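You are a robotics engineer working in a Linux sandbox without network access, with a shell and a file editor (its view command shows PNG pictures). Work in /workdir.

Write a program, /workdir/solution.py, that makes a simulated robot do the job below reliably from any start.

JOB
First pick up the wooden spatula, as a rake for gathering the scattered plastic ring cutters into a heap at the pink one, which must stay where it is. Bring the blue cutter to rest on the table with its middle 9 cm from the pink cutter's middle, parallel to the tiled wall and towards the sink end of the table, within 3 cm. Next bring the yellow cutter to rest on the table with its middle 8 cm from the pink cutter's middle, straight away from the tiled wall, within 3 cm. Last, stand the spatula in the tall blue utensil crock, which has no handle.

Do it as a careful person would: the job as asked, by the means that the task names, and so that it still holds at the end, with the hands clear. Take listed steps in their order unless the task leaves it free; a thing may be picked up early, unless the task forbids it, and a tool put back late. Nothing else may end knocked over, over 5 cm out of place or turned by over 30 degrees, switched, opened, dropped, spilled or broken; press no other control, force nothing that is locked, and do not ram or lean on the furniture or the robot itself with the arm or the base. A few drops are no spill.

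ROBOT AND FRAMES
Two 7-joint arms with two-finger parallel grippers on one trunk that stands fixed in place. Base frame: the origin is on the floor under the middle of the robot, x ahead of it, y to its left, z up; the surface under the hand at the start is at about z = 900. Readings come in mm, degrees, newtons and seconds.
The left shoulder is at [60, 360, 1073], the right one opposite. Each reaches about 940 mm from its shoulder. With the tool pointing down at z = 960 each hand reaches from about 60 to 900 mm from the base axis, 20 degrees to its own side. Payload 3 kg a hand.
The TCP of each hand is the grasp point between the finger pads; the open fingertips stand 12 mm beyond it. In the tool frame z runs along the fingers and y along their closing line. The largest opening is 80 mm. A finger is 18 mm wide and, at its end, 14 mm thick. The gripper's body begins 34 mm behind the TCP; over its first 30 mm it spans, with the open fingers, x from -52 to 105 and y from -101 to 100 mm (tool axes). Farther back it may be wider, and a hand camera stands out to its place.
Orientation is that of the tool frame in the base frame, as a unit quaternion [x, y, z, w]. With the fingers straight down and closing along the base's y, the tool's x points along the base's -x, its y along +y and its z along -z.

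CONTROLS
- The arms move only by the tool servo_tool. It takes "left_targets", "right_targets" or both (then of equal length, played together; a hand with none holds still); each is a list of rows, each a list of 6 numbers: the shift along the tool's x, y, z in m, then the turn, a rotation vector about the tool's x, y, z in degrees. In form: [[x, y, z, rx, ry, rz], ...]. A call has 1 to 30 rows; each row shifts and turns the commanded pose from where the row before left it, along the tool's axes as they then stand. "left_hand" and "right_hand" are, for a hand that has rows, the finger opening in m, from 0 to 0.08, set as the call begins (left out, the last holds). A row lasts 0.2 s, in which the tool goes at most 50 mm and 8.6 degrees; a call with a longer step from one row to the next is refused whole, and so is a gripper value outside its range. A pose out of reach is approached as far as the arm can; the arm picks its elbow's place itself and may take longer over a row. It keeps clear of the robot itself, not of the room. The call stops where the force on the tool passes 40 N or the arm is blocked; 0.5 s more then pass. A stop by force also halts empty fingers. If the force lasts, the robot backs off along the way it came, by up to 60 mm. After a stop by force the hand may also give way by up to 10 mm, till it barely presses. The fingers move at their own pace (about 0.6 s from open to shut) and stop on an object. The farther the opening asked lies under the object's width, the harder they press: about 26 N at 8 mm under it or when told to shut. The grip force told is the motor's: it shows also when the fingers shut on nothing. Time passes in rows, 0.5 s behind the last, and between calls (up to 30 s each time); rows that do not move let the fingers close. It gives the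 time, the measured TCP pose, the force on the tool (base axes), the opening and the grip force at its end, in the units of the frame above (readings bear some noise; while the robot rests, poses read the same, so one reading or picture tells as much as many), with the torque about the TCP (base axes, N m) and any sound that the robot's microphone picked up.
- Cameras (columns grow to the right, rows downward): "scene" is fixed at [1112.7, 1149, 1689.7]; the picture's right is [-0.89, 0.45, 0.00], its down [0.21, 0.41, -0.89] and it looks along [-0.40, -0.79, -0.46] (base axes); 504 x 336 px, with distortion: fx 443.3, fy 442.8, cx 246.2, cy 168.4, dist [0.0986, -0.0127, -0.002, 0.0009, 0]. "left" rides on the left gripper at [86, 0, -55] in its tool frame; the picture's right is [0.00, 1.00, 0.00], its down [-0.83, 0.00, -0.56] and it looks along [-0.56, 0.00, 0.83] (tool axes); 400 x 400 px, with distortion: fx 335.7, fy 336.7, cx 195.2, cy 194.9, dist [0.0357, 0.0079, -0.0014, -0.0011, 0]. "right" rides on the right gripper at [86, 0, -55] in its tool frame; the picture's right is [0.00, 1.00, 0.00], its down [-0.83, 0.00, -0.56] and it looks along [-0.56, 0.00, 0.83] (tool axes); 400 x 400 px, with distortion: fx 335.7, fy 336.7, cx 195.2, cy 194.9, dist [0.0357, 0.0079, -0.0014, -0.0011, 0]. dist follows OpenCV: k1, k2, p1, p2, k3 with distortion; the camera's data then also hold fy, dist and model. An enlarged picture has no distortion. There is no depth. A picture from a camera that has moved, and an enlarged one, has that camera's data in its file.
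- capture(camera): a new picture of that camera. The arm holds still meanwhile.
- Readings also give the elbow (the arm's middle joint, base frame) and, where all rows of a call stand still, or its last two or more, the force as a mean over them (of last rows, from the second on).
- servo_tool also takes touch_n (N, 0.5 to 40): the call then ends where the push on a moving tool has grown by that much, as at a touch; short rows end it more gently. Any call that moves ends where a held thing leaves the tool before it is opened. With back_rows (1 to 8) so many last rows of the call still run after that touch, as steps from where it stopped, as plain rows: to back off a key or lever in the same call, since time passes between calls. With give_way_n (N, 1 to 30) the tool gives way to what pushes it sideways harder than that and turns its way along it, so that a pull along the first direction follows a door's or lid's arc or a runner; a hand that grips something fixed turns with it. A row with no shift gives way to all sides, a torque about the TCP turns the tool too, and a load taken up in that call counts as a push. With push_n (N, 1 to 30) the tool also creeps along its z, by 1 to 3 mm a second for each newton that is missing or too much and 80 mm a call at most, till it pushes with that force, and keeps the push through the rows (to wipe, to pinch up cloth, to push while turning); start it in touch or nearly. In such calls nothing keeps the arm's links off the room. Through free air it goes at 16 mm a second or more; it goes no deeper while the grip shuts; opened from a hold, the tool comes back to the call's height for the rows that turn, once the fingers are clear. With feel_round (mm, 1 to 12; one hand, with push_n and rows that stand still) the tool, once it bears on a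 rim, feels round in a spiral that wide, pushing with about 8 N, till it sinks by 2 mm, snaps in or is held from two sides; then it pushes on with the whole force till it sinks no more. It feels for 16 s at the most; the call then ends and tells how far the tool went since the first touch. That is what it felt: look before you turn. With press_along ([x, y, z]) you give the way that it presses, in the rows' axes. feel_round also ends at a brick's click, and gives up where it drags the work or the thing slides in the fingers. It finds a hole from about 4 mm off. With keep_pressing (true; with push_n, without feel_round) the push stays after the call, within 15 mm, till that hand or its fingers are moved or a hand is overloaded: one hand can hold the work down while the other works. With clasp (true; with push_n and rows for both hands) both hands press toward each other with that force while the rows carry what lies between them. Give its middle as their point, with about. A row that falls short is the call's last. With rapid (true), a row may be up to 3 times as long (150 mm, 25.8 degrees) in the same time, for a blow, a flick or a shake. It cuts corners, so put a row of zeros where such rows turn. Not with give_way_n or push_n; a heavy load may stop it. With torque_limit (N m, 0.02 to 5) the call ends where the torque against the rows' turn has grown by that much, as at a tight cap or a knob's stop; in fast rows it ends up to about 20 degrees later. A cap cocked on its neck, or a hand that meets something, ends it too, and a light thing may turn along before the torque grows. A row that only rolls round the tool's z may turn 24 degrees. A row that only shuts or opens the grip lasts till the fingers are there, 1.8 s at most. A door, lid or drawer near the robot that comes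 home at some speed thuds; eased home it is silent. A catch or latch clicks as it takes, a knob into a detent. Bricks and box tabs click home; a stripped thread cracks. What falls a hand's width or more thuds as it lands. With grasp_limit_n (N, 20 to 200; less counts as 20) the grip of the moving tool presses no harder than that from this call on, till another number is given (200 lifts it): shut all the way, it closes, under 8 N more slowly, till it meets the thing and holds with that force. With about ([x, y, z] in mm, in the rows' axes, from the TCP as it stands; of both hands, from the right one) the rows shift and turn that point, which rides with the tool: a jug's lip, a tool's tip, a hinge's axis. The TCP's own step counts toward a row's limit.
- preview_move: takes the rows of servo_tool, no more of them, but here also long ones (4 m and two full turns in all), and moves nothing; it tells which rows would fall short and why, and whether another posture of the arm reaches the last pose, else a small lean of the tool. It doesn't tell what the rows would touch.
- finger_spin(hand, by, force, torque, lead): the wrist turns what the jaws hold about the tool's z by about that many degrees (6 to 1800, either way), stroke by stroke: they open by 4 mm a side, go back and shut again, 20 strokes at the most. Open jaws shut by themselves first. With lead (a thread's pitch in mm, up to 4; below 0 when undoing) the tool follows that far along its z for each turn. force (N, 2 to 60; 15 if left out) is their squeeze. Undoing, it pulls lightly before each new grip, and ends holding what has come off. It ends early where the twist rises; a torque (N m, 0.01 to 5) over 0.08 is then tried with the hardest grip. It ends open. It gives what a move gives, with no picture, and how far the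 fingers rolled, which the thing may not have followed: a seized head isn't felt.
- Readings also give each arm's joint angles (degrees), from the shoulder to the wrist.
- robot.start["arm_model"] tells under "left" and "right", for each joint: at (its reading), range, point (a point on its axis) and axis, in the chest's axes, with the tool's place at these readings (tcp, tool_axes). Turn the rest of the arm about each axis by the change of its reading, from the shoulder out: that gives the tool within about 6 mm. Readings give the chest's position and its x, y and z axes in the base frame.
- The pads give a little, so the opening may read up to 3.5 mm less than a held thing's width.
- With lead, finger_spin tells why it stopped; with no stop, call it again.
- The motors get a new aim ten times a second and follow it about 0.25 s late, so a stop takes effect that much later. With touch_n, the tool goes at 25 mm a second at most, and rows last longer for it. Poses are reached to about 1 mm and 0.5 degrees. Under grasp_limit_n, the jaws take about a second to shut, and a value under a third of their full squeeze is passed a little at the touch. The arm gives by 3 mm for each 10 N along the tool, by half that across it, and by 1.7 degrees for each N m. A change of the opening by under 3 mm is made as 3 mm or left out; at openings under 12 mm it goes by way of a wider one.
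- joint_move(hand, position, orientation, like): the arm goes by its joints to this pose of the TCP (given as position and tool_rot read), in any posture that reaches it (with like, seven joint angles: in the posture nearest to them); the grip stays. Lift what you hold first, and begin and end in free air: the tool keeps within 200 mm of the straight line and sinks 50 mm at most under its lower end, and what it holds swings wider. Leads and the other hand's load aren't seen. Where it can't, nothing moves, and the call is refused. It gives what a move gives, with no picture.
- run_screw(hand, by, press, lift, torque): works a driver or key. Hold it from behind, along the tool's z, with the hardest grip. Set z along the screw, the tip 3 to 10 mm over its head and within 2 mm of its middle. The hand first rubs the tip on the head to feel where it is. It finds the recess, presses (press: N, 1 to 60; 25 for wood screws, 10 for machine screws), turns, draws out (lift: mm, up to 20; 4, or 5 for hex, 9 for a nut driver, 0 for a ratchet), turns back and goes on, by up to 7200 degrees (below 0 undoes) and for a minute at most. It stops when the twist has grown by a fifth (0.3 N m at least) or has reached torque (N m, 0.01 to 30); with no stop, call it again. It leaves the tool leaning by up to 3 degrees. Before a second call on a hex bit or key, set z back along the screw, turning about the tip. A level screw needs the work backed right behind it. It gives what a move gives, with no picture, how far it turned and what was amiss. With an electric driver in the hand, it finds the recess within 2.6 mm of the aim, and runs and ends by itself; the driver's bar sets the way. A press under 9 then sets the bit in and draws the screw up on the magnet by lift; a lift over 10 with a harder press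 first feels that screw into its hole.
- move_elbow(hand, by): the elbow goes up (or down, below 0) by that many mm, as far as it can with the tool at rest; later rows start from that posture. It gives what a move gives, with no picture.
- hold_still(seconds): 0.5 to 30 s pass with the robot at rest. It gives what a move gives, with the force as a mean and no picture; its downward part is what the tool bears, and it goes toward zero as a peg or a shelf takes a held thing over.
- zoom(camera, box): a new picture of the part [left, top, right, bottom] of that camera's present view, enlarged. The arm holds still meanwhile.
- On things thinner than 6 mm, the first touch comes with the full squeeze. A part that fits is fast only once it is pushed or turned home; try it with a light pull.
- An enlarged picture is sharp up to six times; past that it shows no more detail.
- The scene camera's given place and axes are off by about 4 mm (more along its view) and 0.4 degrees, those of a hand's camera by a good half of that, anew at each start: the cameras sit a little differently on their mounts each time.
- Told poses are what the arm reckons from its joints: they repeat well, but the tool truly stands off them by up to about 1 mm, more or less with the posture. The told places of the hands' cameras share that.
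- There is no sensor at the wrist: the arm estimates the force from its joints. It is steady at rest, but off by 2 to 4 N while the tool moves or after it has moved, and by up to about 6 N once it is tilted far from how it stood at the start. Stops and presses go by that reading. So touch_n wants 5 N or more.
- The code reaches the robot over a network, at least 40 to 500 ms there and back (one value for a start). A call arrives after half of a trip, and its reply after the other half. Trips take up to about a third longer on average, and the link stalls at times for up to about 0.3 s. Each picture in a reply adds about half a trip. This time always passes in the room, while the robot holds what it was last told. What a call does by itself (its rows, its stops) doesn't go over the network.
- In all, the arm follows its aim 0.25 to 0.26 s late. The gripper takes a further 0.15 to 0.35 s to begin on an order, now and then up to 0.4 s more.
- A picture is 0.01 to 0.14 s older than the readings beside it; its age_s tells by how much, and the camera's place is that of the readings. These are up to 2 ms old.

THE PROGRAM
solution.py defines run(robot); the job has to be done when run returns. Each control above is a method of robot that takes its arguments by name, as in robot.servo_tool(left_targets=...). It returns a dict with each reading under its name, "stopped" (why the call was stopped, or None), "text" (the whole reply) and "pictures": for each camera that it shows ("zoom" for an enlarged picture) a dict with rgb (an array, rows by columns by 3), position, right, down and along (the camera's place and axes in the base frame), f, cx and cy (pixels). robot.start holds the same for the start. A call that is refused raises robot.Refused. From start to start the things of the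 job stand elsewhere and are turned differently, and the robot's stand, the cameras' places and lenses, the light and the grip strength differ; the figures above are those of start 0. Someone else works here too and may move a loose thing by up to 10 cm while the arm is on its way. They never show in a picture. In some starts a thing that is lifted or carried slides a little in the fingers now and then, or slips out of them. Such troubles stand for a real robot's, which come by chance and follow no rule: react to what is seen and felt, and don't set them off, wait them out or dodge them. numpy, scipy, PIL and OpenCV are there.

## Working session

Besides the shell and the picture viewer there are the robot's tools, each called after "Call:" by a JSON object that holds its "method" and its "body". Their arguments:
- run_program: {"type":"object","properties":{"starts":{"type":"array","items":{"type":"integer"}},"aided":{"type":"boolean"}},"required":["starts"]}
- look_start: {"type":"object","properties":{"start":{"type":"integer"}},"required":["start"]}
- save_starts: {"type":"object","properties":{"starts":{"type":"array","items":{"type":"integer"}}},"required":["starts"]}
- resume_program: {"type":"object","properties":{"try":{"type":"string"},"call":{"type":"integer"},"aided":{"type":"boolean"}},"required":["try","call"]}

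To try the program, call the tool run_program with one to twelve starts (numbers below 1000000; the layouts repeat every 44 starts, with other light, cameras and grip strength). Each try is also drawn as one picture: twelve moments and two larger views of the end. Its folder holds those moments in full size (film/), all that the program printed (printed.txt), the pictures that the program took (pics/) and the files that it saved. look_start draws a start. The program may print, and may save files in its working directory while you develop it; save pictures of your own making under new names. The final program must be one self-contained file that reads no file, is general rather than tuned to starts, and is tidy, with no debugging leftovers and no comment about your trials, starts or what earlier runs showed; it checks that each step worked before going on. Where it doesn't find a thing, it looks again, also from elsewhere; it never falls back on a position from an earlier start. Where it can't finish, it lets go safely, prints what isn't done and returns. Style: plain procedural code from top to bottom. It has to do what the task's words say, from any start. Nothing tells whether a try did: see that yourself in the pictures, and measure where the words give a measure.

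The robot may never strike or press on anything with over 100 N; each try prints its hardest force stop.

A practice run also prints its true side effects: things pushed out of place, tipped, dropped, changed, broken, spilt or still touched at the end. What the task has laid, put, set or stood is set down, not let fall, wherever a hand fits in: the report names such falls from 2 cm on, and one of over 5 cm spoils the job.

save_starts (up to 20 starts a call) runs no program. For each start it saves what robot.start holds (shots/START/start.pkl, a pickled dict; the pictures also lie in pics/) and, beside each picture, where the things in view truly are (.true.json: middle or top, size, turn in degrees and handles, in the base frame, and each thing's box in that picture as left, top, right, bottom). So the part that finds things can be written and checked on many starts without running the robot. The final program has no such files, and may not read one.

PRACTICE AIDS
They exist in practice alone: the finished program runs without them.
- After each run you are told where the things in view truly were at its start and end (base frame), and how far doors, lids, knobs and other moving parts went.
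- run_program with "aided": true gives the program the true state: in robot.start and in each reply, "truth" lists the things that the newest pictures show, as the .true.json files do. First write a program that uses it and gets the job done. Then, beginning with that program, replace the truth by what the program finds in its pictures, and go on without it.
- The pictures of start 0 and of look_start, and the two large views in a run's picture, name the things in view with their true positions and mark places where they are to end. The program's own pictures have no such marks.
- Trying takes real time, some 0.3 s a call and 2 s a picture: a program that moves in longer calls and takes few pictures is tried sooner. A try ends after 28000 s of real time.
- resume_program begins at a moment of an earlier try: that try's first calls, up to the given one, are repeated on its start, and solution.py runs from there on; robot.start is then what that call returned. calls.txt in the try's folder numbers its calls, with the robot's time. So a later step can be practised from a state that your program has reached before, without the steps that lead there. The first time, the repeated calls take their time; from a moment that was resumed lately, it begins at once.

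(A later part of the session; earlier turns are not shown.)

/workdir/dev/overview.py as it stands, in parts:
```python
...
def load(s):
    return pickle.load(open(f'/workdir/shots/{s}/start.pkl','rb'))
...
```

```bash
cd /workdir && cat src/d_look.py src/z_debug.py
```

```text
# ---------------------------------------------------------------- looking

def capture(job, camera):
    picture = job["robot"].capture(camera=camera)["pictures"][camera]
    return develop(picture, camera, job["shifts"].get(camera, (0, 0)))


def nearer_hand(job, point):
    return min(OTHER, key=lambda hand: level_distance(job["arms"][hand]["point"][1], point))


def camera_places(poses):
    return poses[..., :3] + tool_frames(poses) @ CAMERA


def spatula_points(blade):
    """The parts of a held spatula that a camera has to see."""
    tip, axis, _ = blade
    return [tip - 15 * axis, tip - 60 * axis, tip - 150 * axis]


def aim_camera(job, hand, points, busy=None, blade=None, avoid=()):
    """Bring a free hand to where its camera sees the points, unless it does already; true if it moved.

    busy is the planned move of the other arm, blade the spatula as it is to be seen, and avoid lists
    camera places that were tried before.
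    """
    points = np.array(points, float)
    heading, dip, distance = (part.ravel() for part in np.meshgrid(np.arange(0, 360, 20.0), (30, 43, 56, 69),
                                                                   (450, 550, 670, 820)))
    poses = np.c_[np.zeros((len(dip), 3)), heading, 94 - CAMERA_PITCH - dip]
    poses[:, :3] = ((points.min(0) + points.max(0)) / 2 - distance[:, None] * direction(heading, -dip)
                    - camera_places(poses))
    poses = poses[(poses[:, 0] > 220) & (np.abs(poses[:, 1]) < 720) & (np.abs(poses[:, 2] - TABLE - 420) < 160)]
    poses = np.vstack([hand_pose(job, hand), poses])

    cameras, heading, pitch = camera_places(poses)[:, None], poses[:, 3:4], poses[:, 4:] + CAMERA_PITCH
    sight = unit(points - cameras)
    ahead = np.maximum((sight * direction(heading, pitch - 90)).sum(-1), 0.01)
    side, low = ((sight * axis).sum(-1) / ahead for axis in (direction(heading + 90), direction(heading, pitch)))
    framed = (np.abs(side) < 0.47) & (low > -0.47) & ((low < 0.2) | (low < 0.42) & (np.abs(side) < 0.2))

    centres, radii = resting_balls(job, OTHER[hand]) if busy is None else busy["balls"]
    screens = centres if busy is None else centres[busy["marks"][2:]]
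    screen_radii = np.tile(radii + 8, len(screens))
    screens = screens.reshape(-1, 3)
    crock = job["things"].get("crock")
    if crock is not None and level_distance(points, crock).min() > SHAPE["crock"][0]:
        screens, screen_radii = np.vstack([screens, crock + 50 * UP, crock + 120 * UP]), np.r_[screen_radii, 80, 80]
    gaps = segment_distance(screens, cameras[:, :, None], (points - 30 * sight)[:, :, None]) - screen_radii
    costs = 8.0 * (~framed).sum(1) + 5.0 * (gaps.min(-1) < 0).sum(1)
    costs += np.linalg.norm(points - cameras, axis=-1).mean(1) / 120 + 6 * np.maximum(0.65 + sight[..., 2].mean(1), 0)
    if blade is not None:
        tip, axis, across = blade
        line = unit(tip - cameras[:, 0])
        face = np.cross(axis, across)
        facing = line @ face
        costs += 25 * np.maximum(0.42 - np.abs(line @ across), 0) + 30 * np.maximum(0.45 - np.abs(facing), 0)
        costs += 8 * np.maximum(np.sign(facing) * face[2], 0)
    for place in avoid:
        alike = (unit(points.mean(0) - cameras[:, 0]) @ unit(points.mean(0) - place))
        costs += 12 * np.clip((alike - 0.6) / 0.4, 0, 1)
    shoulder = job["arms"][hand]["point"][1]
    costs += np.maximum(np.abs(wrap(poses[:, 3] - azimuth(poses[:, :3] - shoulder))) - 70, 0) / 30
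    costs += np.maximum(-np.sign(shoulder[1]) * poses[:, 1], 0) / 80
    costs[0] -= 1.5

    there = resting_balls(job, OTHER[hand])
    move = plan(job, hand, poses[:, None], costs, [0, TABLE + 480], others=(centres, radii), passing=there)
    if move is None or move["choice"] == 0:
        return False
    follow(job, hand, move["route"])
    raise_elbow(job, hand)
    return True


def note_things(job, views):
    """Take over the places of the round things that the views show, and tell which these are."""
    seen = {name: find_round(views, name, job["counter"]) for name in SHAPE}
    seen = {name: foot for name, foot in seen.items() if foot is not None}
    job["things"].update(seen)
    return set(seen)


def search_spots(job, last_seen, hint):
    """Where to look for a thing: where it was, where the fixed camera shows it, then along the counter."""
    counter = job["counter"]
    for spot in (last_seen, last_seen, hint):
        if spot is not None:
            yield np.r_[spot[:2], TABLE]
    for back in range(120, 1200, 260):
        yield (counter["origin"] + (counter["end"] - back) * counter["sinkward"]
               + (counter["front"] - FREE_DEPTH / 2) * counter["away"])


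def free_hand(job, spot):
    return nearer_hand(job, spot) if job["holder"] is None else OTHER[job["holder"]]


def look_for(job, name):
    """Look for a round thing until it is seen."""
    tried = []
    for spot in search_spots(job, job["things"].get(name), find_round([capture(job, "scene")], name)):
        hand = free_hand(job, spot)
        aim_camera(job, hand, [spot, spot + SHAPE[name][1] * UP], avoid=tried[-1:])
        view = capture(job, hand)
        if name in note_things(job, [view]):
            return
        tried.append(view["position"])
    raise GiveUp(f"the {name} {'cutter' if name in RINGS else 'for the spatula'} is not to be seen")


def look_for_spatula(job):
    """Where the spatula lies, from two sides if it can be seen so; None if it stands in the crock."""
    for spot in search_spots(job, job["spatula"], find_spatula([capture(job, "scene")], {})[0]):
        views, points, hand = [], spot + 130 * direction(np.arange(0, 360, 90)), nearer_hand(job, spot)
        for _ in range(3):
            aim_camera(job, hand, points, avoid=[view["position"] for view in views])
            views.append(capture(job, hand))
            seen = note_things(job, views[-1:])
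            place, sure = find_spatula(views, job["things"])
            if place is None:
                if "crock" in seen and wood_in_crock(views[-1], job["things"]["crock"]):
                    return None
                break
            job["spatula"] = place
            if sure:
                return place
            tip, axis, _ = lying(place[None])
            points = np.vstack([tip, tip - LENGTH * axis])
        if place is not None:
            return place
    raise GiveUp("the spatula is not to be seen on the counter")


def survey(job):
    """Find the wall, the counter's edges, the cutters and the crock, and correct the hands' cameras."""
    pictures = job["reading"]["pictures"]
    views = [develop(pictures[hand], hand) for hand in OTHER]
    scene = develop(pictures["scene"], "scene")
    for count, (ahead, aside, heading, pitch) in enumerate(SURVEY):
        for hand, side in (("left", 1), ("right", -1)):
            follow(job, hand, np.array([[ahead, side * aside, TABLE + 500, side * heading, pitch]]))
            views.append(capture(job, hand))
        pink = find_round(views, "pink") if count else None
        if pink is not None:
            job["counter"] = find_counter(views, pink, find_wall(views + [scene]))
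        if job["counter"] is not None:
            break
    else:
        raise GiveUp("the pink cutter or the counter's edges are not to be seen")
    for name in set(SHAPE) - note_things(job, views):
        look_for(job, name)

    for hand in OTHER:
        tried = []
        for _ in range(3):
            aim_camera(job, hand, [job["things"]["pink"]], avoid=tried)
            views.append(capture(job, hand))
            tried.append(views[-1]["position"])
        park(job, hand)
    job["shifts"] = camera_shifts(views, job["counter"])
    for view in views:
        view["lens"][:2, 2] += job["shifts"][view["camera"]]
    note_things(job, views)
    job["survey"], job["spatula"] = views, find_spatula(views, job["things"])[0]


def park(job, hand):
    """Take a free hand up and to its own side, and give the arm its plain posture again."""
    side = np.sign(job["arms"][hand]["point"][1][1])
    stops = np.array([[[ahead, side * aside, TABLE + 450, 0, 0]] for ahead in (380, 480) for aside in (380, 480)], float)
    there = resting_balls(job, OTHER[hand])
    move = plan(job, hand, stops, np.zeros(len(stops)), [0, TABLE + 400], others=there, passing=there)
    if move is None or not follow(job, hand, move["route"]):
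        return False
    if abs(job["reading"][hand + "_joint angles"][2]) > 15:
        job["reading"] = job["robot"].joint_move(hand=hand, position=job["reading"][hand + "_position"],
                                                 orientation=job["reading"][hand + "_tool_rot"],
                                                 like=[0, -25, 0, 100, 0, 100, 0])
    return True


def watch(job):
    """Measure the grip and the things that are due through the free hand's camera; false if the spatula is gone."""
    hand, tried, missing = job["holder"], [], job["due"] | {"grip"}
    for _ in range(5):
        view = capture(job, OTHER[hand])
        missing -= note_things(job, [view])
        grip = find_grip(view, hand_pose(job, hand), job["grip"])
        if grip is not None:
            job["grip"] = grip
            missing.discard("grip")
        if not missing:
            return True
        blade = held(hand_pose(job, hand), job["grip"])
        points = spatula_points(blade) if "grip" in missing else []
        points += [job["things"][name] + SHAPE[name][1] / 2 * UP for name in missing - {"grip"}]
        tried.append(view["position"])
        if not aim_camera(job, OTHER[hand], points, blade=blade if "grip" in missing else None, avoid=tried):
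            job["reading"] = job["robot"].hold_still(seconds=0.5)
        if not holds_something(job, hand):
            return False
    for name in missing - {"grip"}:
        look_for(job, name)
    if "grip" in missing:
        raise GiveUp("the spatula is not to be seen in the hand")
    return True



# ---- debugging harness
import builtins, time, traceback, pickle
np.set_printoptions(precision=0, suppress=True, linewidth=220)
LOG = open('log.txt', 'w'); JOB = {}; WHY = []; GRIPS = []; LAST = {}; TRUTH = {}
def log(*a):
    j = JOB.get('j'); builtins.print(f"{j['reading']['clock']:6.1f}" if j else '', *a, file=LOG, flush=True)
def _wrap(name, show):
    f = globals()[name]
    def g(*a, **k):
        if a and isinstance(a[0], dict) and 'robot' in a[0]: JOB['j'] = a[0]
        t = time.process_time(); show(None, a, k, None)
        r = f(*a, **k); show(time.process_time() - t, a, k, r); return r
    globals()[name] = g
def _enter(name, text=lambda a: ''):
    _wrap(name, lambda t, a, k, r: log('==', name, text(a)) if t is None else None)
def _after(name, text):
    _wrap(name, lambda t, a, k, r: None if t is None else log('  ', name, f'{t:.2f}s', text(a, k, r)))
for n in ('survey', 'recover', 'look_for_spatula', 'stand_in_crock', 'let_go'): _enter(n)
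_enter('look_for', lambda a: a[1]); _enter('lay_down', lambda a: a[1]); _enter('pick_up', lambda a: a[1]); _enter('park', lambda a: a[1])
_enter('rake', lambda a: f"{a[1]} at {a[0]['things'][a[1]][:2]} off {level_distance(a[0]['things'][a[1]], a[2]):.0f} pink {a[0]['things']['pink'][:2]}")
def _fol(a, k, r):
    j, h = a[0], a[1]; R = j['reading']
    return f"{h} {'ok' if r else 'FAIL'} to {np.array(a[2])[-1]} at {hand_pose(j, h)} q {np.array(R[h + '_joint angles'])} F {np.array(R[h + '_contact_force'])} w {R[h + '_gripper_width']} {'touch' if 'touch_n' in k else ''} {(R['stopped'] or '')[:70]} {R.get('heard') or ''}"
_after('follow', _fol)
_after('plan', lambda a, k, r: f"{a[1]} n={len(a[2])} " + ('NONE' if r is None else f"#{r['choice']} cost {r['cost']:.1f} lvl {r['route'][1, 2]:.0f} end {r['route'][-1]} q {r['q'][2]}") + f" why {[[int(v) for v in x] for x in WHY[:3]]}{WHY.clear() or ''}")
_after('camera_shifts', lambda a, k, r: {h: np.round(v, 1).tolist() for h, v in r.items()})
_after('find_counter', lambda a, k, r: r and f"away {azimuth(r['away']):.1f} end {r['end']} front {r['front']} origin {r['origin']}")
_after('find_spatula', lambda a, k, r: f"{len(a[0])} views {r}")
_after('wood_in_crock', lambda a, k, r: r)
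_after('note_things', lambda a, k, r: ' '.join(f"{n}{a[0]['things'][n][:2]}" for n in sorted(r)))
def _grip(a, k, r):
    t = [x for x in TRACE if x[0] == 'grip'][-1]; s = f"{'ok' if r is not None else 'NONE'} {t[1]} blade {t[2]:.2f} all {t[3]:.2f}"
    T = TRUTH.get('wooden spatula')
    GRIPS.append(dict(LAST, lens=a[0]['lens'].copy(), pose=a[1], prior=a[2], fit=t[1:], truth=T, things=dict(JOB['j']['things']), clock=JOB['j']['reading']['clock']))
    if T and r is not None:
        tip, axis, _ = held(a[1], r); s += f" centre err {tip - axis * LENGTH / 2 - T['centre']}"
    return s
_after('find_grip', _grip)
class _Trace(list):
    def append(s, x):
        if x[0] in ('hover', 'wall', 'edge'): log('   trace', *x)
        if x[0] == 'grip': s[:] = [x]
        if x[0] == 'why': WHY.append(x[1:])
TRACE = _Trace()
class _Robot:
    def __init__(s, r): s.r = r; s.start = r.start; s.Refused = r.Refused; s.n = 0
    def __getattr__(s, name):
        def call(**k):
            s.n += 1; r = getattr(s.r, name)(**k)
            if name in ('move_elbow', 'joint_move'): log('  ', name, k['hand'], np.array(r[k['hand'] + '_joint angles']), r['clock'], r['stopped'])
            if name == 'capture':
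                p = r['pictures'][k['camera']]; LAST.update(camera=k['camera'], pic={**p, 'rgb': cv2.imencode('.png', p['rgb'])[1]})
                log('   capture', k['camera'], 'call', s.n); TRUTH.clear(); TRUTH.update({t['name']: t for t in r.get('truth') or []})
            return r
        return call
_run = run
def run(robot):
    try: _run(_Robot(robot))
    except Exception: log(traceback.format_exc()); builtins.print(traceback.format_exc()[-600:])
    pickle.dump(GRIPS, open('grips.pkl', 'wb'))
    builtins.print('clock', JOB['j']['reading']['clock'])
```

```bash
cd /workdir && cat src/e_job.py
```

```text
# ---------------------------------------------------------------- picking up and laying down

def grasp_poses(places, grips):
    """Hand poses that take lying spatulas with the given grips."""
    tip, axis, _ = lying(places)
    ahead = grips[:, 1] > 0
    heading = places[:, 2] + np.where(ahead, 180, 0)
    pitch = np.where(ahead, grips[:, 1] - 90 - places[:, 3], grips[:, 1] + 90 + places[:, 3])
    return np.c_[tip - grips[:, :1] * axis - 4 * direction(heading, pitch - 90), heading, pitch]


def raised(poses, heights):
    return poses[..., None, :] + np.outer(heights, (0, 0, 1, 0, 0))


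def pick_up(job, place):
    """Take the spatula by its handle, slanted and near the end if there is room for that."""
    grips = np.array([(reach, slant, 0) for reach in (243, 225, 205, 170, 135, 105)
                      for slant in (50, 60, 75, 90, -90)], float)
    poses = grasp_poses(np.tile(place, (len(grips), 1)), grips)
    grips, poses = grips[np.abs(poses[:, 4]) < 42], poses[np.abs(poses[:, 4]) < 42]
    costs = (BEST_GRIP[0] - grips[:, 0]) / 8 + np.abs(grips[:, 1] - BEST_GRIP[1]).clip(0, 50) / 3
    for hand in (job["taker"], OTHER[job["taker"]]):
        raise_elbow(job, hand)
        move = plan(job, hand, raised(poses, (110, 45, 0)), costs, [0, TABLE + 260])
        if move is not None:
            break
    else:
        raise GiveUp("neither hand can get at the spatula")

    tip, axis, _ = lying(place[None])
    job["grip"] = grips[move["choice"]]
    blade = [part[0] for part in held(move["route"][-1:] + (0, 0, 70, 0, 0), job["grip"])]
    make_way(job, OTHER[hand], [tip[0], tip[0] - 100 * axis[0], *spatula_points(blade)], move, blade)
    set_fingers(job, hand, 48)
    if not follow(job, hand, move["route"][:-1]):
        return
    views = [capture(job, camera) for camera in OTHER]
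    now = search(lambda trials: np.mean([lying_misfit(view, trials, 6.0) for view in views], 0), place, [8, 8, 2, 0.1])
    match = max(1 - lying_misfit(view, now[None], 4.0)[0] for view in views)
    TRACE.append(("hover", now - place, match))
    if match < 0.3 or level_distance(now, place) > 10 or abs(now[2] - place[2]) > 4:
        follow(job, hand, move["route"][2:3] + (0, 0, 100, 0, 0))
        return

    grasp = move["route"][-1]
    follow(job, hand, grasp[None], step=5.0, touch_n=TOUCH)
    if hand_pose(job, hand)[2] < grasp[2] + 12:
        follow(job, hand, raised(hand_pose(job, hand), [0.8]))
        set_fingers(job, hand, 0)
    follow(job, hand, raised(hand_pose(job, hand), [75]), step=20.0)
    if holds_something(job, hand):
        job["holder"], job["due"] = hand, set()
    else:
        set_fingers(job, hand, 80)


def make_way(job, hand, points, move, blade):
    """Bring the free hand out of the way of a planned move, to where it can watch it; true if it moved."""
    moved = aim_camera(job, hand, points, move, blade)
    if ball_gap(*resting_balls(job, hand), *move["balls"]) < 10:
        if not park(job, hand):
            raise GiveUp("the arms are in each other's way")
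        return True
    return moved


def bare(job, points):
    """Which points some picture of the survey has shown as bare, dark counter."""
    seen = np.zeros(points.shape[:-1], bool)
    for view in job["survey"]:
        dark = (view["hsv"][..., 2] < 0.45) & (view["hsv"][..., 1] < 0.35)
        dark[len(dark) * 2 // 3:] = False
        seen |= sample(view, dark, points)[0] > 0.5
    return seen


def lay_down(job, taker):
    """Lay the spatula on a free spot from which the taker can pick it up well; true if there is one."""
    hand, grip, counter = job["holder"], job["grip"], job["counter"]
    back, depth, yaw = (part.reshape(-1, 1) for part in np.meshgrid(np.arange(130, 800, 65), np.arange(110, 450, 65),
                                                                    np.arange(0, 360, 30)))
    middles = (counter["origin"] + (counter["end"] - back) * counter["sinkward"]
               + (counter["front"] - depth) * counter["away"])
    places = np.c_[middles[:, :2], yaw, 0 * yaw]
    outlines = spatula_outline(*lying(places))
    margins = counter_margin(counter, outlines).min(1)
    retake = grasp_poses(places, np.tile(BEST_GRIP, (len(places), 1)))
    free = ((margins > 25) & (bare(job, outlines).mean(1) > 0.9) & (clearance(job, outlines, 0) > 25)
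            & (clearance(job, *tool_balls(retake, None)) > 15))
    places, retake = places[free], retake[free]
    if not len(places):
        return False

    pose, joints = hand_pose(job, taker), np.array(job["reading"][taker + "_joint angles"])
    angles, _, miss = track(job, taker, joints, fill_in(routes_to(job, taker, pose, joints, retake[:, None], [0])[:, 1:3], [8]))
    costs = np.where(miss < 4, 12 * strain(job, taker, angles[:, -1]), 30) - np.minimum(margins[free], 100) / 40
    poses = grasp_poses(places, np.tile(grip, (len(places), 1)))
    poses[:, 4] = poses[:, 4].clip(-41, 41)
    stops = raised(poses, (60, 30, 0))
    move = plan(job, hand, stops + tip_shift(stops, grip), costs, CARRY, grip)
    if move is None:
        return False
    make_way(job, OTHER[hand], [np.r_[places[move["choice"], :2], TABLE]], move, None)
    job["taker"] = taker
    if follow(job, hand, move["route"][:-1], grip):
        follow(job, hand, move["route"][-1:], grip, step=5.0, touch_n=TOUCH)
        if hand_pose(job, hand)[2] < poses[move["choice"], 2] + 20:
            set_fingers(job, hand, 48)
            job["holder"], job["spatula"] = None, places[move["choice"]]
            follow(job, hand, raised(hand_pose(job, hand), [120]))
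            set_fingers(job, hand, 80)
    return True


# ---------------------------------------------------------------- raking

def goals(job):
    counter, pink = job["counter"], job["things"]["pink"]
    return {"pink": job["pink_home"], "blue": pink + 91 * counter["sinkward"], "yellow": pink + 82 * counter["away"]}


def next_ring(job):
    """The first cutter that is not yet where it belongs; one that was there once is given more leeway."""
    for ring, goal in goals(job).items():
        if level_distance(job["things"][ring], goal) > (LEEWAY if ring in job["placed"] else CLOSE_ENOUGH):
            job["placed"].discard(ring)
            return ring
        job["placed"].add(ring)
    return None


def push_costs(job, ring, starts, ends):
    """What straight pushes of a cutter cost, in mm; endless where it or the blade behind it has no room."""
    radius = SHAPE[ring][0]
    heading = unit(ends - starts)
    behind, side = starts - (radius + STANDOFF) * heading, 28 * np.cross(UP, heading)
    costs = np.linalg.norm(ends - starts, axis=-1) + 110
    for name, foot in job["things"].items():
        if name != ring:
            touching = radius + SHAPE[name][0]
            gap = segment_distance(foot, starts, ends) - touching
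            end_gap = np.minimum(level_distance(starts, foot), level_distance(ends, foot)) - touching
            costs += np.where(gap < np.minimum(10, end_gap - 1), np.inf, 6 * np.maximum(np.minimum(35, end_gap) - gap, 0))
            costs += np.where(segment_distance(foot, behind - side, behind + side) < SHAPE[name][0] + 9, np.inf, 0)
    return costs


def ring_ways(job, ring, goal):
    """The best few places to push a cutter to next, on its way round the others, and what each costs extra."""
    here = job["things"][ring]
    spots = np.vstack([(centre + np.multiply.outer(distances, direction(np.arange(0, 360, 15)))).reshape(-1, 3)
                       for centre, distances in ((goal, (45, 90, 140, 200)), (here, (50, 100)))])
    roomy = (counter_margin(job["counter"], spots) > min(50, counter_margin(job["counter"], here)))
    spots = np.vstack([goal, spots[roomy & (clearance(job, spots[:, None] + 17 * UP, SHAPE[ring][0], ring) > 25)]])
    costs = push_costs(job, ring, spots[:, None], spots)
    to_go = np.r_[0, np.full(len(spots) - 1, np.inf)]
    for _ in range(4):
        to_go = np.minimum(to_go, (costs + to_go).min(1))
    totals = push_costs(job, ring, here, spots) + to_go
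    totals[1:] += np.where(level_distance(spots[1:], here) < 30, np.inf, 0)
    ways = []
    for index in np.argsort(totals):
        if totals[index] < totals.min() + 150 and all(abs(wrap(azimuth(spots[index] - here) - azimuth(way - here))) > 11
                                                      for way, _ in ways):
            ways.append((spots[index], totals[index] - totals.min()))
    return ways[:7]


def plan_push(job, ring, goal):
    """One stroke of the blade: with its tip or a face leading, or sweeping with a side edge."""
    here, radius, slant = job["things"][ring], SHAPE[ring][0], job["grip"][1]
    stops, costs = [], []
    for way, extra in ring_ways(job, ring, goal):
        length, ahead = level_distance(way, here), unit(way - here)
        if level_distance(way, goal) < 1 and length > 55:
            length -= 25
        length /= np.ceil(length / STROKE)
        bearing = azimuth(ahead)
        holds = [(bearing + turn, sign * trail, -(radius + 2 + 27 * np.tan(np.radians(max(-trail, 0)))) * ahead,
                  max(-trail, 0) / 10)
                 for turn, sign in ((0, 1), (180, -1)) for trail in (-28, -18, 0, 18, 33, 48, 62)]
        holds += [(bearing + turn, lean, np.sign(lean) * 22 * direction(bearing + turn) - (radius + 28) * ahead, 1.5)
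                  for turn in (90, -90) for lean in (-60, 60)]
        for heading, lean, contact, awkward in holds:
            if -45 < lean + slant < 85 and abs(lean + slant) < 85:
                start = here + contact - STANDOFF * ahead
                tips = start + HOVER * UP, start + SKIM * UP, here + contact + length * ahead + SKIM * UP
                stops.append([np.r_[tip, heading, lean + slant] for tip in tips])
                costs.append(extra / 25 + awkward)
    return plan(job, job["holder"], np.array(stops), np.array(costs), CARRY, job["grip"], ring) if stops else None


def tip_pose(job):
    pose = hand_pose(job, job["holder"])
    return pose + tip_shift(pose, job["grip"])


def near_pose(job, waypoint, distance, turn):
    """Whether the spatula is only a short, small move from a waypoint."""
    pose = tip_pose(job)
    return level_distance(pose, waypoint) < distance and np.abs(wrap(pose[3:] - waypoint[3:])).max() < turn


def rake(job, ring, goal):
    """Bring the blade behind a cutter or, once it has been seen there, push; false if there is no way."""
    hand, grip = job["holder"], job["grip"]
    move = plan_push(job, ring, goal)
    if move is None:
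        return False
    hover, start, end = move["route"][2:]
    ahead = unit(end[:3] - start[:3])
    blade = held(start - tip_shift(start, grip), grip)
    travel = end[:3] - start[:3]
    points = [spot + share * travel for spot in (*spatula_points(blade), job["things"][ring] + 25 * UP) for share in (0, 1)]
    moved = make_way(job, OTHER[hand], points, move, blade)
    seen, job["due"] = ring in job["due"], {ring}
    if not holds_something(job, hand):
        return True
    if not near_pose(job, start, 40, 25):
        follow(job, hand, move["route"][:3], grip)
        return True
    if moved or not seen:
        return True

    sliding = np.linspace(tip_pose(job), start, 5)
    sliding[:, 3] = start[3] + np.linspace(wrap(tip_pose(job)[3] - start[3]), 0, 5)
    if sliding[0, 2] > TABLE + 22 or clearance(job, *tool_balls(sliding - tip_shift(sliding, grip), grip))[1:].min() < 2:
        if not follow(job, hand, np.array([np.r_[tip_pose(job)[:2], hover[2], sliding[0, 3:]], hover]), grip):
            return True
        if not follow(job, hand, start[None], grip, step=5.0, touch_n=TOUCH):
            if not holds_something(job, hand):
                return True
            start[2] = end[2] = tip_pose(job)[2] + 4
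            if start[2] > TABLE + 24:
                follow(job, hand, hover[None] + (0, 0, 20, 0, 0), grip)
                return True
    job["disturbed"] = True
    follow(job, hand, np.array([start, end, end - np.r_[14 * ahead, 0, 0]]), grip, step=14.0)
    return True


# ---------------------------------------------------------------- the crock

def stand_in_crock(job):
    """Bring the blade over the crock or, once it has been seen there, set it down inside; false if there is no way."""
    hand, grip, crock = job["holder"], job["grip"], job["things"]["crock"]
    height = SHAPE["crock"][1]
    heading, lean = (part.ravel() for part in np.meshgrid(np.arange(0, 360, 15.0), (-20, -13, -5, 5, 13, 20)))
    angles = np.c_[heading, lean + grip[1]]
    foot = crock + height / 2 * np.tan(np.radians(lean))[:, None] * direction(heading) + 2 * UP
    stops = np.stack([np.c_[np.tile(crock + (height + 30) * UP, (len(lean), 1)), angles], np.c_[foot, angles]], 1)
    room = clearance(job, *tool_balls(stops[:, 1] - tip_shift(stops[:, 1], grip), None))
    costs = np.where((room > 10) & (np.abs(angles[:, 1]) < 85), np.abs(lean * np.sign(grip[1]) + 13) / 12, np.inf)
    move = plan(job, hand, stops, costs, [0, TABLE + height + 45], grip, "crock")
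    if move is None:
        return False
    hover, bottom = move["route"][2:]
    blade = held(hover - tip_shift(hover, grip), grip)
    moved = make_way(job, OTHER[hand], spatula_points(blade) + [crock + 30 * UP, crock + height * UP], move, blade)
    seen, job["due"] = "crock" in job["due"], {"crock"}
    if not holds_something(job, hand):
        return True
    if not near_pose(job, hover, 30, 20) or tip_pose(job)[2] < TABLE + height + 10:
        follow(job, hand, move["route"][:3], grip)
        return True
    if moved or not seen:
        return True

    if follow(job, hand, hover[None], grip):
        follow(job, hand, bottom[None], grip, step=5.0, touch_n=TOUCH)
    if not holds_something(job, hand):
        return True
    if tip_pose(job)[2] > TABLE + 35:
        follow(job, hand, hover[None], grip, step=20.0)
        return True
    follow(job, hand, raised(hand_pose(job, hand), [1.5]))
    set_fingers(job, hand, 55)
    job["holder"], job["spatula"] = None, crock
    pose = hand_pose(job, hand)
    clear = pose - np.r_[100 * tool_frames(pose)[:, 2], 0, 0]
    follow(job, hand, np.array([clear]), step=12.0)
    follow(job, hand, raised(clear, [100]))
    set_fingers(job, hand, 80)
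    return True


# ---------------------------------------------------------------- the job

def recover(job):
    """The spatula has left the fingers: note about where it fell, and take the hand up and away."""
    hand = job["holder"]
    tip, axis, _ = held(hand_pose(job, hand), job["grip"])
    job["spatula"] = tip - 130 * unit(axis * (1, 1, 0))
    job["holder"], job["disturbed"] = None, True
    set_fingers(job, hand, 80)
    pose = hand_pose(job, hand)
    follow(job, hand, raised(pose, [max(TABLE + 330 - pose[2], 30)]))
    for ring in RINGS:
        look_for(job, ring)


def work(job):
    """Look, do the next small thing that is needed, and look again, until the spatula stands in the crock."""
    survey(job)
    job["taker"], job["pink_home"] = nearer_hand(job, job["things"]["crock"]), job["things"]["pink"]
    for _ in range(MOST_STEPS):
        if job["holder"] is None:
            place = look_for_spatula(job)
            if place is None:
                return
            pick_up(job, place)
            continue
        if not holds_something(job, job["holder"]) or not watch(job):
            recover(job)
            continue
        ring = next_ring(job)
        if ring is None and job["due"] not in (set(RINGS), {"crock"}):
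            job["due"] = set(RINGS)
            continue
        if tip_pose(job)[2] > TABLE + 30:
            raise_elbow(job, job["holder"])
        if abs(job["grip"][2]) < 35 and (rake(job, ring, goals(job)[ring]) if ring else stand_in_crock(job)):
            continue
        taker = nearer_hand(job, job["things"][ring or "crock"])
        if not lay_down(job, taker):
            raise GiveUp("there is no way on with this grip, and no room to lay the spatula down")
    raise GiveUp("too many steps were needed")


def let_go(job):
    """Put down the spatula if a hand still has it."""
    hand = job["holder"]
    if hand is not None and holds_something(job, hand):
        lay_down(job, hand)


def run(robot):
    arms = {hand: {key: np.array(value, float) for key, value in robot.start["arm_model"][hand].items()}
            for hand in OTHER}
    for arm in arms.values():
        arm["axis"] = unit(arm["axis"])
    job = {"robot": robot, "reading": robot.start, "arms": arms, "shifts": {}, "counter": None, "things": {},
           "holder": None, "grip": None, "spatula": None, "placed": {"pink"}, "due": set(), "elbows": {}, "disturbed": False}
    try:
        work(job)
        for ring in RINGS:
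            look_for(job, ring)
        for hand in OTHER:
            park(job, hand)
        print("The spatula stands in the crock.")
        for ring, goal in goals(job).items():
            print(f"The {ring} cutter is {level_distance(job['things'][ring], goal):.0f} mm from its place.")
    except (GiveUp, robot.Refused) as trouble:
        let_go(job)
        print(f"Not finished: {trouble}.")
```

```bash
cd /workdir && ls . dev runs shots | head -100; cat dev/build.py dev/ed.py dev/sum.py dev/data.py; python3 -c "
import pickle,numpy as np
np.set_printoptions(precision=0,suppress=True)
L=pickle.load(open('dev/layouts.pkl','rb'))
for k,v in (L.items() if isinstance(L,dict) else enumerate(L)): print(k,{a:(np.round(b,2) if a in 'uv' else np.round(b)).tolist() for a,b in v.items()})
"; nproc
```

```text
.:
dev
pics
runs
shots
solution.py
src
start0

dev:
build.py
col2.py
colors.py
data.py
ed.py
ev.py
geo.py
kin.py
layouts.pkl
lib0.py
m.png
m1.png
m2.png
mont.py
outline.py
ov0.png
ov10.png
overview.py
sum.py
t_bias.py
t_crock.py
t_see.py

runs:
002_start1
003_start1
004_start1
005_start1
006_start1
006_start133
006_start177
006_start221
006_start45
006_start89
007_start1
007_start133
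007_start177
007_start45
007_start89
008_start10
008_start142
008_start186
008_start230
008_start54
008_start98
010_start0
010_start13
010_start15
010_start16
010_start17
010_start18
010_start46
010_start5
010_start7
010_start8
011_start1
012_start1
013_start0
013_start15
013_start2
013_start3
013_start4
013_start6

shots:
0
1
10
11
12
13
14
15
16
17
18
19
2
3
4
44
45
46
47
48
49
5
50
51
52
import sys,glob
final=len(sys.argv)>1
s=''.join(open(f).read() for f in sorted(glob.glob('/workdir/src/[a-y]_*.py')))
if final:
    s=s.replace('''        if fits:
            TRACE.append(("spatula", *max(fits, key=lambda fit: fit[0])))
''','')
    s=''.join(l for l in s.splitlines(True) if 'TRACE' not in l)
else: s+=open('/workdir/src/z_debug.py').read()
compile(s,'solution.py','exec'); open('/workdir/solution.py','w').write(s); print(len(s.splitlines()),'lines')
def sub(f,old,new):
    p='/workdir/src/'+f; s=open(p).read(); assert s.count(old)==1,(f,s.count(old),old[:60]); open(p,'w').write(s.replace(old,new))
def func(f,name,new):
    import re
    p='/workdir/src/'+f; s=open(p).read(); m=re.search(r'^def '+name+r'\(.*?(?=^def |^# -----|\Z)',s,re.S|re.M); assert m,name
    open(p,'w').write(s[:m.start()]+(new.strip('\n')+'\n\n\n' if new.strip() else '')+s[m.end():])
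import sys,glob,re,numpy as np
for d in sorted(glob.glob(f'/workdir/runs/{sys.argv[1]}_start*'),key=lambda s:int(s.split('start')[1])):
    L=open(d+'/log.txt').read(); lines=L.splitlines()
    c=lambda s:L.count(s)
    errs=[np.abs(np.array(m.split(),float)).max() for m in re.findall(r'centre err \[(.*?)\]',L)]
    carry=0;t0=None
    for l in lines:
        try: t=float(l[:6])
        except: continue
        if 'find_grip' in l and t0 is None: t0=t
        if t0 is not None and ('== recover' in l or '== look_for_spatula' in l or '== let_go' in l): carry+=t-t0; t0=None
    print(d.split('/')[-1],'t',lines[-1][:6],f'carry {carry:.0f}','picks',c('== pick_up'),'lay',c('== lay_down'),'drop',c('left the tool'),'rec',c('== recover'),'rake',c('== rake'),'crock',c('== stand_in'),'gripNONE',len(re.findall('find_grip.*NONE',L)),'planNONE',len(re.findall(' plan .*NONE',L)),'FAIL',len([l for l in lines if 'FAIL' in l and 'touch' not in l and 'left the tool' not in l]),'err',np.percentile(errs,[50,100]).round() if errs else '', 'TB' if 'Traceback' in L else '')
import pickle, glob, numpy as np, cv2, json
def surveys():
    for d in sorted(glob.glob('/workdir/runs/010_start*'), key=lambda s:int(s.split('start')[1])):
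        D=pickle.load(open(d+'/survey.pkl','rb')); st=D['start']
        T={t['name']:t for t in st['truth']}
        for p in D['pics']: T.update({t['name']:t for t in p[3]})
        pics=[('start',c,st['pictures'][c]) for c in ('left','right','scene')]+[p[:3] for p in D['pics']]
        yield int(d.split('start')[1]), T, pics
def shots():
    for s in list(range(20))+list(range(44,64)):
        st=pickle.load(open(f'/workdir/shots/{s}/start.pkl','rb')); T={}
        for c in ('scene','left','right'):
            T.update({t['name']:t for t in json.load(open(f'/workdir/shots/{s}/pics/000_{c}.true.json'))['things']})
        yield s,T,[('start',c,st['pictures'][c]) for c in ('left','right','scene')]
def project(pic,P):
    d=np.asarray(P,float)-pic['position']
    z=d@pic['along']; x=d@pic['right']/z; y=d@pic['down']/z
    k1,k2=pic.get('dist',[0,0])[:2]; r=x*x+y*y; g=1+k1*r+k2*r*r
    return np.stack([pic['cx']+pic['f']*x*g,pic['cy']+pic.get('fy',pic['f'])*y*g],-1)
0 {'pink': [593.0, -107.0], 'blue': [322.0, -50.0], 'yellow': [436.0, -267.0], 'crock': [767.0, 376.0], 'spat': [528.0, 63.0], 'syaw': -155.0, 'u': [-0.71, -0.71], 'v': [-0.71, 0.71], 'table': [834.0, -283.0]}
1 {'pink': [678.0, -86.0], 'blue': [404.0, -101.0], 'yellow': [492.0, -283.0], 'crock': [910.0, 263.0], 'spat': [621.0, 214.0], 'syaw': 49.0, 'u': [-0.71, -0.71], 'v': [-0.71, 0.71], 'table': [834.0, -353.0]}
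2 {'pink': [710.0, 11.0], 'blue': [528.0, -52.0], 'yellow': [571.0, -214.0], 'crock': [773.0, 169.0], 'spat': [655.0, 245.0], 'syaw': -135.0, 'u': [-0.71, -0.71], 'v': [-0.71, 0.71], 'table': [870.0, -247.0]}
3 {'pink': [754.0, 34.0], 'blue': [443.0, -40.0], 'yellow': [618.0, -287.0], 'crock': [955.0, 566.0], 'spat': [626.0, 185.0], 'syaw': 84.0, 'u': [-0.71, -0.71], 'v': [-0.71, 0.71], 'table': [834.0, -283.0]}
4 {'pink': [655.0, -20.0], 'blue': [542.0, -6.0], 'yellow': [566.0, -305.0], 'crock': [969.0, 391.0], 'spat': [746.0, 105.0], 'syaw': -24.0, 'u': [-0.71, -0.71], 'v': [-0.71, 0.71], 'table': [834.0, -283.0]}
5 {'pink': [554.0, -75.0], 'blue': [386.0, -291.0], 'yellow': [614.0, -317.0], 'crock': [353.0, 498.0], 'spat': [391.0, 54.0], 'syaw': 11.0, 'u': [0.0, -1.0], 'v': [-1.0, -0.0], 'table': [840.0, -260.0]}
6 {'pink': [578.0, -90.0], 'blue': [415.0, -93.0], 'yellow': [564.0, -378.0], 'crock': [829.0, 243.0], 'spat': [620.0, 62.0], 'syaw': 126.0, 'u': [-0.71, -0.71], 'v': [-0.71, 0.71], 'table': [834.0, -283.0]}
7 {'pink': [531.0, -190.0], 'blue': [395.0, -241.0], 'yellow': [522.0, -392.0], 'crock': [292.0, 399.0], 'spat': [423.0, -17.0], 'syaw': 79.0, 'u': [0.0, -1.0], 'v': [-1.0, -0.0], 'table': [790.0, -310.0]}
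8 {'pink': [612.0, -62.0], 'blue': [488.0, -4.0], 'yellow': [670.0, -290.0], 'crock': [833.0, 294.0], 'spat': [712.0, 159.0], 'syaw': -50.0, 'u': [-0.71, -0.71], 'v': [-0.71, 0.71], 'table': [834.0, -283.0]}
9 {'pink': [767.0, -24.0], 'blue': [465.0, -38.0], 'yellow': [589.0, -213.0], 'crock': [956.0, 365.0], 'spat': [686.0, 206.0], 'syaw': 25.0, 'u': [-0.71, -0.71], 'v': [-0.71, 0.71], 'table': [905.0, -283.0]}
10 {'pink': [791.0, 141.0], 'blue': [491.0, 105.0], 'yellow': [602.0, -141.0], 'crock': [862.0, 472.0], 'spat': [705.0, 269.0], 'syaw': 38.0, 'u': [-0.71, -0.71], 'v': [-0.71, 0.71], 'table': [870.0, -247.0]}
11 {'pink': [786.0, 14.0], 'blue': [488.0, 8.0], 'yellow': [622.0, -234.0], 'crock': [842.0, 334.0], 'spat': [670.0, 190.0], 'syaw': 93.0, 'u': [-0.71, -0.71], 'v': [-0.71, 0.71], 'table': [834.0, -283.0]}
12 {'pink': [739.0, -7.0], 'blue': [378.0, -5.0], 'yellow': [504.0, -278.0], 'crock': [854.0, 325.0], 'spat': [636.0, 107.0], 'syaw': 61.0, 'u': [-0.71, -0.71], 'v': [-0.71, 0.71], 'table': [834.0, -283.0]}
13 {'pink': [566.0, -160.0], 'blue': [382.0, -99.0], 'yellow': [537.0, -346.0], 'crock': [803.0, 290.0], 'spat': [579.0, 36.0], 'syaw': -133.0, 'u': [-0.71, -0.71], 'v': [-0.71, 0.71], 'table': [834.0, -283.0]}
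14 {'pink': [609.0, -95.0], 'blue': [407.0, 48.0], 'yellow': [448.0, -242.0], 'crock': [841.0, 278.0], 'spat': [586.0, 168.0], 'syaw': -158.0, 'u': [-0.71, -0.71], 'v': [-0.71, 0.71], 'table': [834.0, -283.0]}
15 {'pink': [765.0, 14.0], 'blue': [495.0, 79.0], 'yellow': [488.0, -191.0], 'crock': [902.0, 506.0], 'spat': [663.0, 218.0], 'syaw': 136.0, 'u': [-0.71, -0.71], 'v': [-0.71, 0.71], 'table': [834.0, -283.0]}
16 {'pink': [723.0, -16.0], 'blue': [507.0, 73.0], 'yellow': [571.0, -225.0], 'crock': [866.0, 424.0], 'spat': [705.0, 247.0], 'syaw': -174.0, 'u': [-0.71, -0.71], 'v': [-0.71, 0.71], 'table': [870.0, -247.0]}
17 {'pink': [579.0, -138.0], 'blue': [378.0, -190.0], 'yellow': [637.0, -305.0], 'crock': [365.0, 474.0], 'spat': [373.0, 106.0], 'syaw': 62.0, 'u': [0.0, -1.0], 'v': [-1.0, -0.0], 'table': [840.0, -60.0]}
18 {'pink': [615.0, -144.0], 'blue': [506.0, -63.0], 'yellow': [593.0, -378.0], 'crock': [696.0, 82.0], 'spat': [552.0, 141.0], 'syaw': -135.0, 'u': [-0.71, -0.71], 'v': [-0.71, 0.71], 'table': [834.0, -283.0]}
19 {'pink': [717.0, -44.0], 'blue': [585.0, 16.0], 'yellow': [599.0, -244.0], 'crock': [951.0, 398.0], 'spat': [747.0, 206.0], 'syaw': 23.0, 'u': [-0.71, -0.71], 'v': [-0.71, 0.71], 'table': [834.0, -283.0]}
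2
```

```bash
cd /workdir && for s in 0 3 15; do echo "---- $s"; grep -n -m1 -B12 -A8 "stand_in_crock" runs/013_start$s/log.txt | cut -c1-260; done
```

```text
---- 0
466- 313.7    note_things 0.05s blue[ 522. -163.] pink[ 592. -105.] yellow[515. -60.]
467- 313.7    find_grip 0.02s ok [237.  40.  -4.] blade 0.94 all 0.80 centre err [1. 1. 3.]
468- 313.7 == rake yellow at [515. -60.] off 23 pink [ 592. -105.]
469- 313.7    plan 0.07s left n=14 #7 cost 1.4 lvl 975 end [ 513.  -62.  907. -145.   40.] q [   4.   20.   37.   83.   27.   92. -106.] why [[37, 37, 27, 37, 18, 18]]
470- 313.7    plan 0.14s right n=178 #0 cost 8.3 lvl 1268 end [ 474. -288. 1268.   80.   17.] q [ 17. -28. -11. 119.  11.  83. -74.] why [[274, 50, 16, 18, 22, 16]]
471- 316.9    follow 0.00s left ok to [ 502.  -70.  907. -145.   40.] at [ 507.  -66. 1151. -145.   40.] q [   2.   22.   36.   86.   26.   89. -110.] F [2. 0. 1.] w 11.3   
472- 316.9    capture right call 185
473- 316.9    note_things 0.08s blue[ 521. -163.] pink[ 591. -104.] yellow[536. -44.]
474- 316.9    find_grip 0.02s ok [239.  40.  -4.] blade 0.93 all 0.82 centre err [1. 2. 1.]
475- 316.9    capture right call 186
476- 316.9    note_things 0.06s blue[ 521. -163.] pink[ 592. -104.] yellow[535. -44.]
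477- 316.9    find_grip 0.02s ok [239.  40.  -3.] blade 0.93 all 0.82 centre err [1. 1. 1.]
478: 316.9 == stand_in_crock 
479- 316.9    plan 0.31s left n=144 NONE why [[144, 50, 0, 32, 0, 0], [144, 50, 0, 21, 0, 0], [144, 44, 0, 8, 0, 0]]
480- 316.9 == lay_down left
481- 316.9    plan 0.18s left n=84 #19 cost 0.6 lvl 975 end [ 822.  245.  866. -150.  -41.] q [  5.  13.  25. 125. -69.  42. -69.] why [[138, 50, 25, 34, 22, 22]]
482- 316.9    plan 0.18s right n=228 #66 cost 6.5 lvl 1329 end [ 625. -215. 1329.   80.   17.] q [ 20.   4. -12.  78.  17.  93. -70.] why [[382, 50, 28, 18, 30, 10]]
483- 320.6    follow 0.00s right ok to [ 625. -215. 1329.   80.   17.] at [ 626. -216. 1329.   80.   17.] q [ 19.   4. -12.  78.  17.  93. -70.] F [ 2.  1. -1.] w 79.9   
484- 324.4    follow 0.00s left ok to [ 822.  245.  896. -150.  -41.] at [ 612.  124.  938. -150.  -41.] q [  6.  16.  23. 124. -73.  42. -65.] F [ 0. -3. -2.] w 11.3   
485- 326.2    follow 0.00s left FAIL to [ 822.  245.  866. -150.  -41.] at [ 612.  124.  916. -150.  -41.] q [  7.  19.  22. 124. -77.  41. -61.] F [-1. -2. -0.] w 11.3 touch stopped in row 6 (left hand): the force on the tool changed by as much 
486- 329.2    follow 0.00s left ok to [ 612.  124. 1036. -150.  -41.] at [ 612.  124. 1036. -150.  -41.] q [  5.   5.  25. 124. -59.  44. -79.] F [-0. -2. -1.] w 48.4   
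---- 3
279- 205.6 == rake yellow at [660.  88.] off 33 pink [746.  45.]
280- 205.6    plan 0.08s right n=14 #10 cost 0.6 lvl 952 end [ 666.   91.  907. -151.  -10.] q [  62.  -11.  -20.  125.   -7.   56. -163.] why [[42, 42, 12, 39, 17, 11]]
281- 205.6    plan 0.16s left n=209 #0 cost 3.3 lvl 1182 end [ 472.  310. 1182.  -60.   30.] q [  3. -35.  -5. 142.  27.  61. -72.] why [[340, 50, 49, 49, 49, 49]]
282- 207.8    follow 0.00s right ok to [ 622.   67.  952. -151.  -10.] at [ 464.  -18. 1123. -151.  -10.] q [  61.  -11.  -19.  125.   -8.   55. -163.] F [0. 0. 2.] w 11.6   
283- 210.6    follow 0.00s right ok to [ 622.   67.  907. -151.  -10.] at [ 464.  -20. 1078. -151.  -10.] q [  61.   -9.  -20.  130.   -7.   49. -163.] F [ 0. -1.  1.] w 11.6 touch  
284- 212.7    follow 0.00s right ok to [ 654.   84.  907. -151.  -10.] at [ 496.   -2. 1078. -152.  -10.] q [  60.   -2.  -20.  123.   -4.   50. -166.] F [-2.  0. -1.] w 11.6   
285- 212.7    capture left call 119
286- 212.7    note_things 0.06s blue[677. -19.] pink[747.  44.] yellow[679.  99.]
287- 212.7    find_grip 0.02s ok [243.  37.  -3.] blade 0.94 all 0.71 centre err [3. 2. 0.]
288- 212.7    capture left call 120
289- 212.7    note_things 0.06s blue[677. -19.] pink[747.  44.] yellow[679.  99.]
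290- 212.7    find_grip 0.02s ok [243.  37.  -3.] blade 0.94 all 0.71 centre err [4. 2. 0.]
291: 212.7 == stand_in_crock 
292- 212.7    plan 0.29s right n=144 NONE why [[144, 50, 0, 44, 2, 0], [144, 50, 0, 47, 5, 0], [144, 44, 0, 39, 19, 0]]
293- 212.7 == lay_down left
294- 212.7    plan 0.20s right n=103 #82 cost 1.2 lvl 975 end [ 755. -108.  849. -180.  -41.] q [ 32.  -2.  -5. 143. -88.  17. -72.] why [[248, 50, 23, 48, 19, 19]]
295- 212.7    plan 0.21s left n=223 #0 cost 4.7 lvl 1182 end [ 472.  310. 1182.  -60.   30.] q [  3. -35.  -5. 142.  27.  61. -72.] why [[308, 50, 45, 30, 47, 27]]
296- 217.7    follow 0.00s right ok to [ 755. -108.  879. -180.  -41.] at [ 510. -108.  938. -180.  -41.] q [ 36.   2.  -9. 142. -96.  17. -62.] F [-0. -2.  1.] w 11.6   
297- 219.7    follow 0.00s right FAIL to [ 755. -108.  849. -180.  -41.] at [ 511. -108.  917. -180.  -41.] q [  35.    6.   -8.  140. -102.   17.  -56.] F [-0. -1. -0.] w 11.6 touch stopped in row 6 (right hand): the force on the tool changed by as muc 
298- 223.1    follow 0.00s right ok to [ 511. -108. 1037. -180.  -41.] at [ 510. -108. 1036. -180.  -41.] q [ 36. -11.  -8. 145. -68.  21. -93.] F [-0. -2.  0.] w 48.5   
299- 224.9 == look_for_spatula 
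---- 15
198- 124.3 == rake yellow at [676.  58.] off 39 pink [771.  13.]
199- 124.3    plan 0.09s left n=20 #5 cost 0.7 lvl 952 end [ 688.   62.  907. -161.   42.] q [  21.   23.    7.   77.   29.  109. -130.] why [[60, 50, 29, 48, 22, 22]]
200- 124.3    plan 0.14s right n=191 #0 cost 28.1 lvl 1307 end [ 401. -363. 1307.   60.   30.] q [ 21. -50. -22. 130.   8.  80. -56.] why [[298, 50, 1, 6, 13, 1]]
201- 126.0    follow 0.00s left ok to [ 635.   44.  952. -161.   42.] at [ 518.    3. 1160. -161.   42.] q [  20.   23.    8.   77.   28.  110. -130.] F [-0.  0.  2.] w 11.2   
202- 128.5    follow 0.00s left ok to [ 635.   44.  907. -161.   42.] at [ 518.    4. 1114. -161.   42.] q [  21.   23.    8.   83.   28.  104. -133.] F [-0.  1.  3.] w 11.2 touch  
203- 130.7    follow 0.00s left ok to [ 675.   58.  907. -161.   42.] at [ 559.   17. 1114. -161.   42.] q [  19.   30.    8.   72.   26.  108. -133.] F [1. 1. 2.] w 11.2   
204- 130.7    capture right call 85
205- 130.7    note_things 0.05s blue[696. -59.] pink[769.  11.] yellow[707.  75.]
206- 130.7    find_grip 0.02s ok [238.  75.  -8.] blade 0.87 all 0.83 centre err [-1.  1.  1.]
207- 130.7    capture right call 86
208- 130.7    note_things 0.05s blue[696. -59.] pink[769.  11.] yellow[707.  74.]
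209- 130.7    find_grip 0.02s ok [237.  75.  -8.] blade 0.84 all 0.82 centre err [-1.  1.  2.]
210: 130.7 == stand_in_crock 
211- 130.7    plan 0.12s left n=144 NONE why []
212- 130.7 == lay_down left
213- 130.7    plan 0.18s left n=87 #30 cost -0.3 lvl 975 end [ 652.   56.  900. -150.  -15.] q [ 40.  11.  11. 122. -23.  48. -83.] why [[217, 50, 32, 48, 40, 32]]
214- 130.7    plan 0.15s right n=211 #54 cost 5.5 lvl 1179 end [ 562. -246. 1179.  100.   17.] q [ 42. -10. -32. 113.  12.  76. -93.] why [[346, 50, 40, 24, 42, 20]]
215- 133.3    follow 0.00s right ok to [ 562. -246. 1179.  100.   17.] at [ 562. -247. 1179. -260.   17.] q [ 41. -10. -31. 113.  12.  76. -94.] F [-1.  1. -0.] w 80.1   
216- 133.3    move_elbow right [ 40. -10. -31. 114.  12.  75. -93.] 134.2 None
217- 137.1    follow 0.00s left ok to [ 652.   56.  930. -150.  -15.] at [ 444.  -65.  940. -150.  -15.] q [ 42.  13.   9. 123. -24.  44. -82.] F [-0.  1.  1.] w 11.2   
218- 139.2    follow 0.00s left FAIL to [ 652.   56.  900. -150.  -15.] at [ 443.  -64.  915. -150.  -15.] q [ 42.  16.   9. 123. -26.  42. -80.] F [-0.  1.  1.] w 11.2 touch stopped in row 6 (left hand): the force on the tool changed by as much 
```

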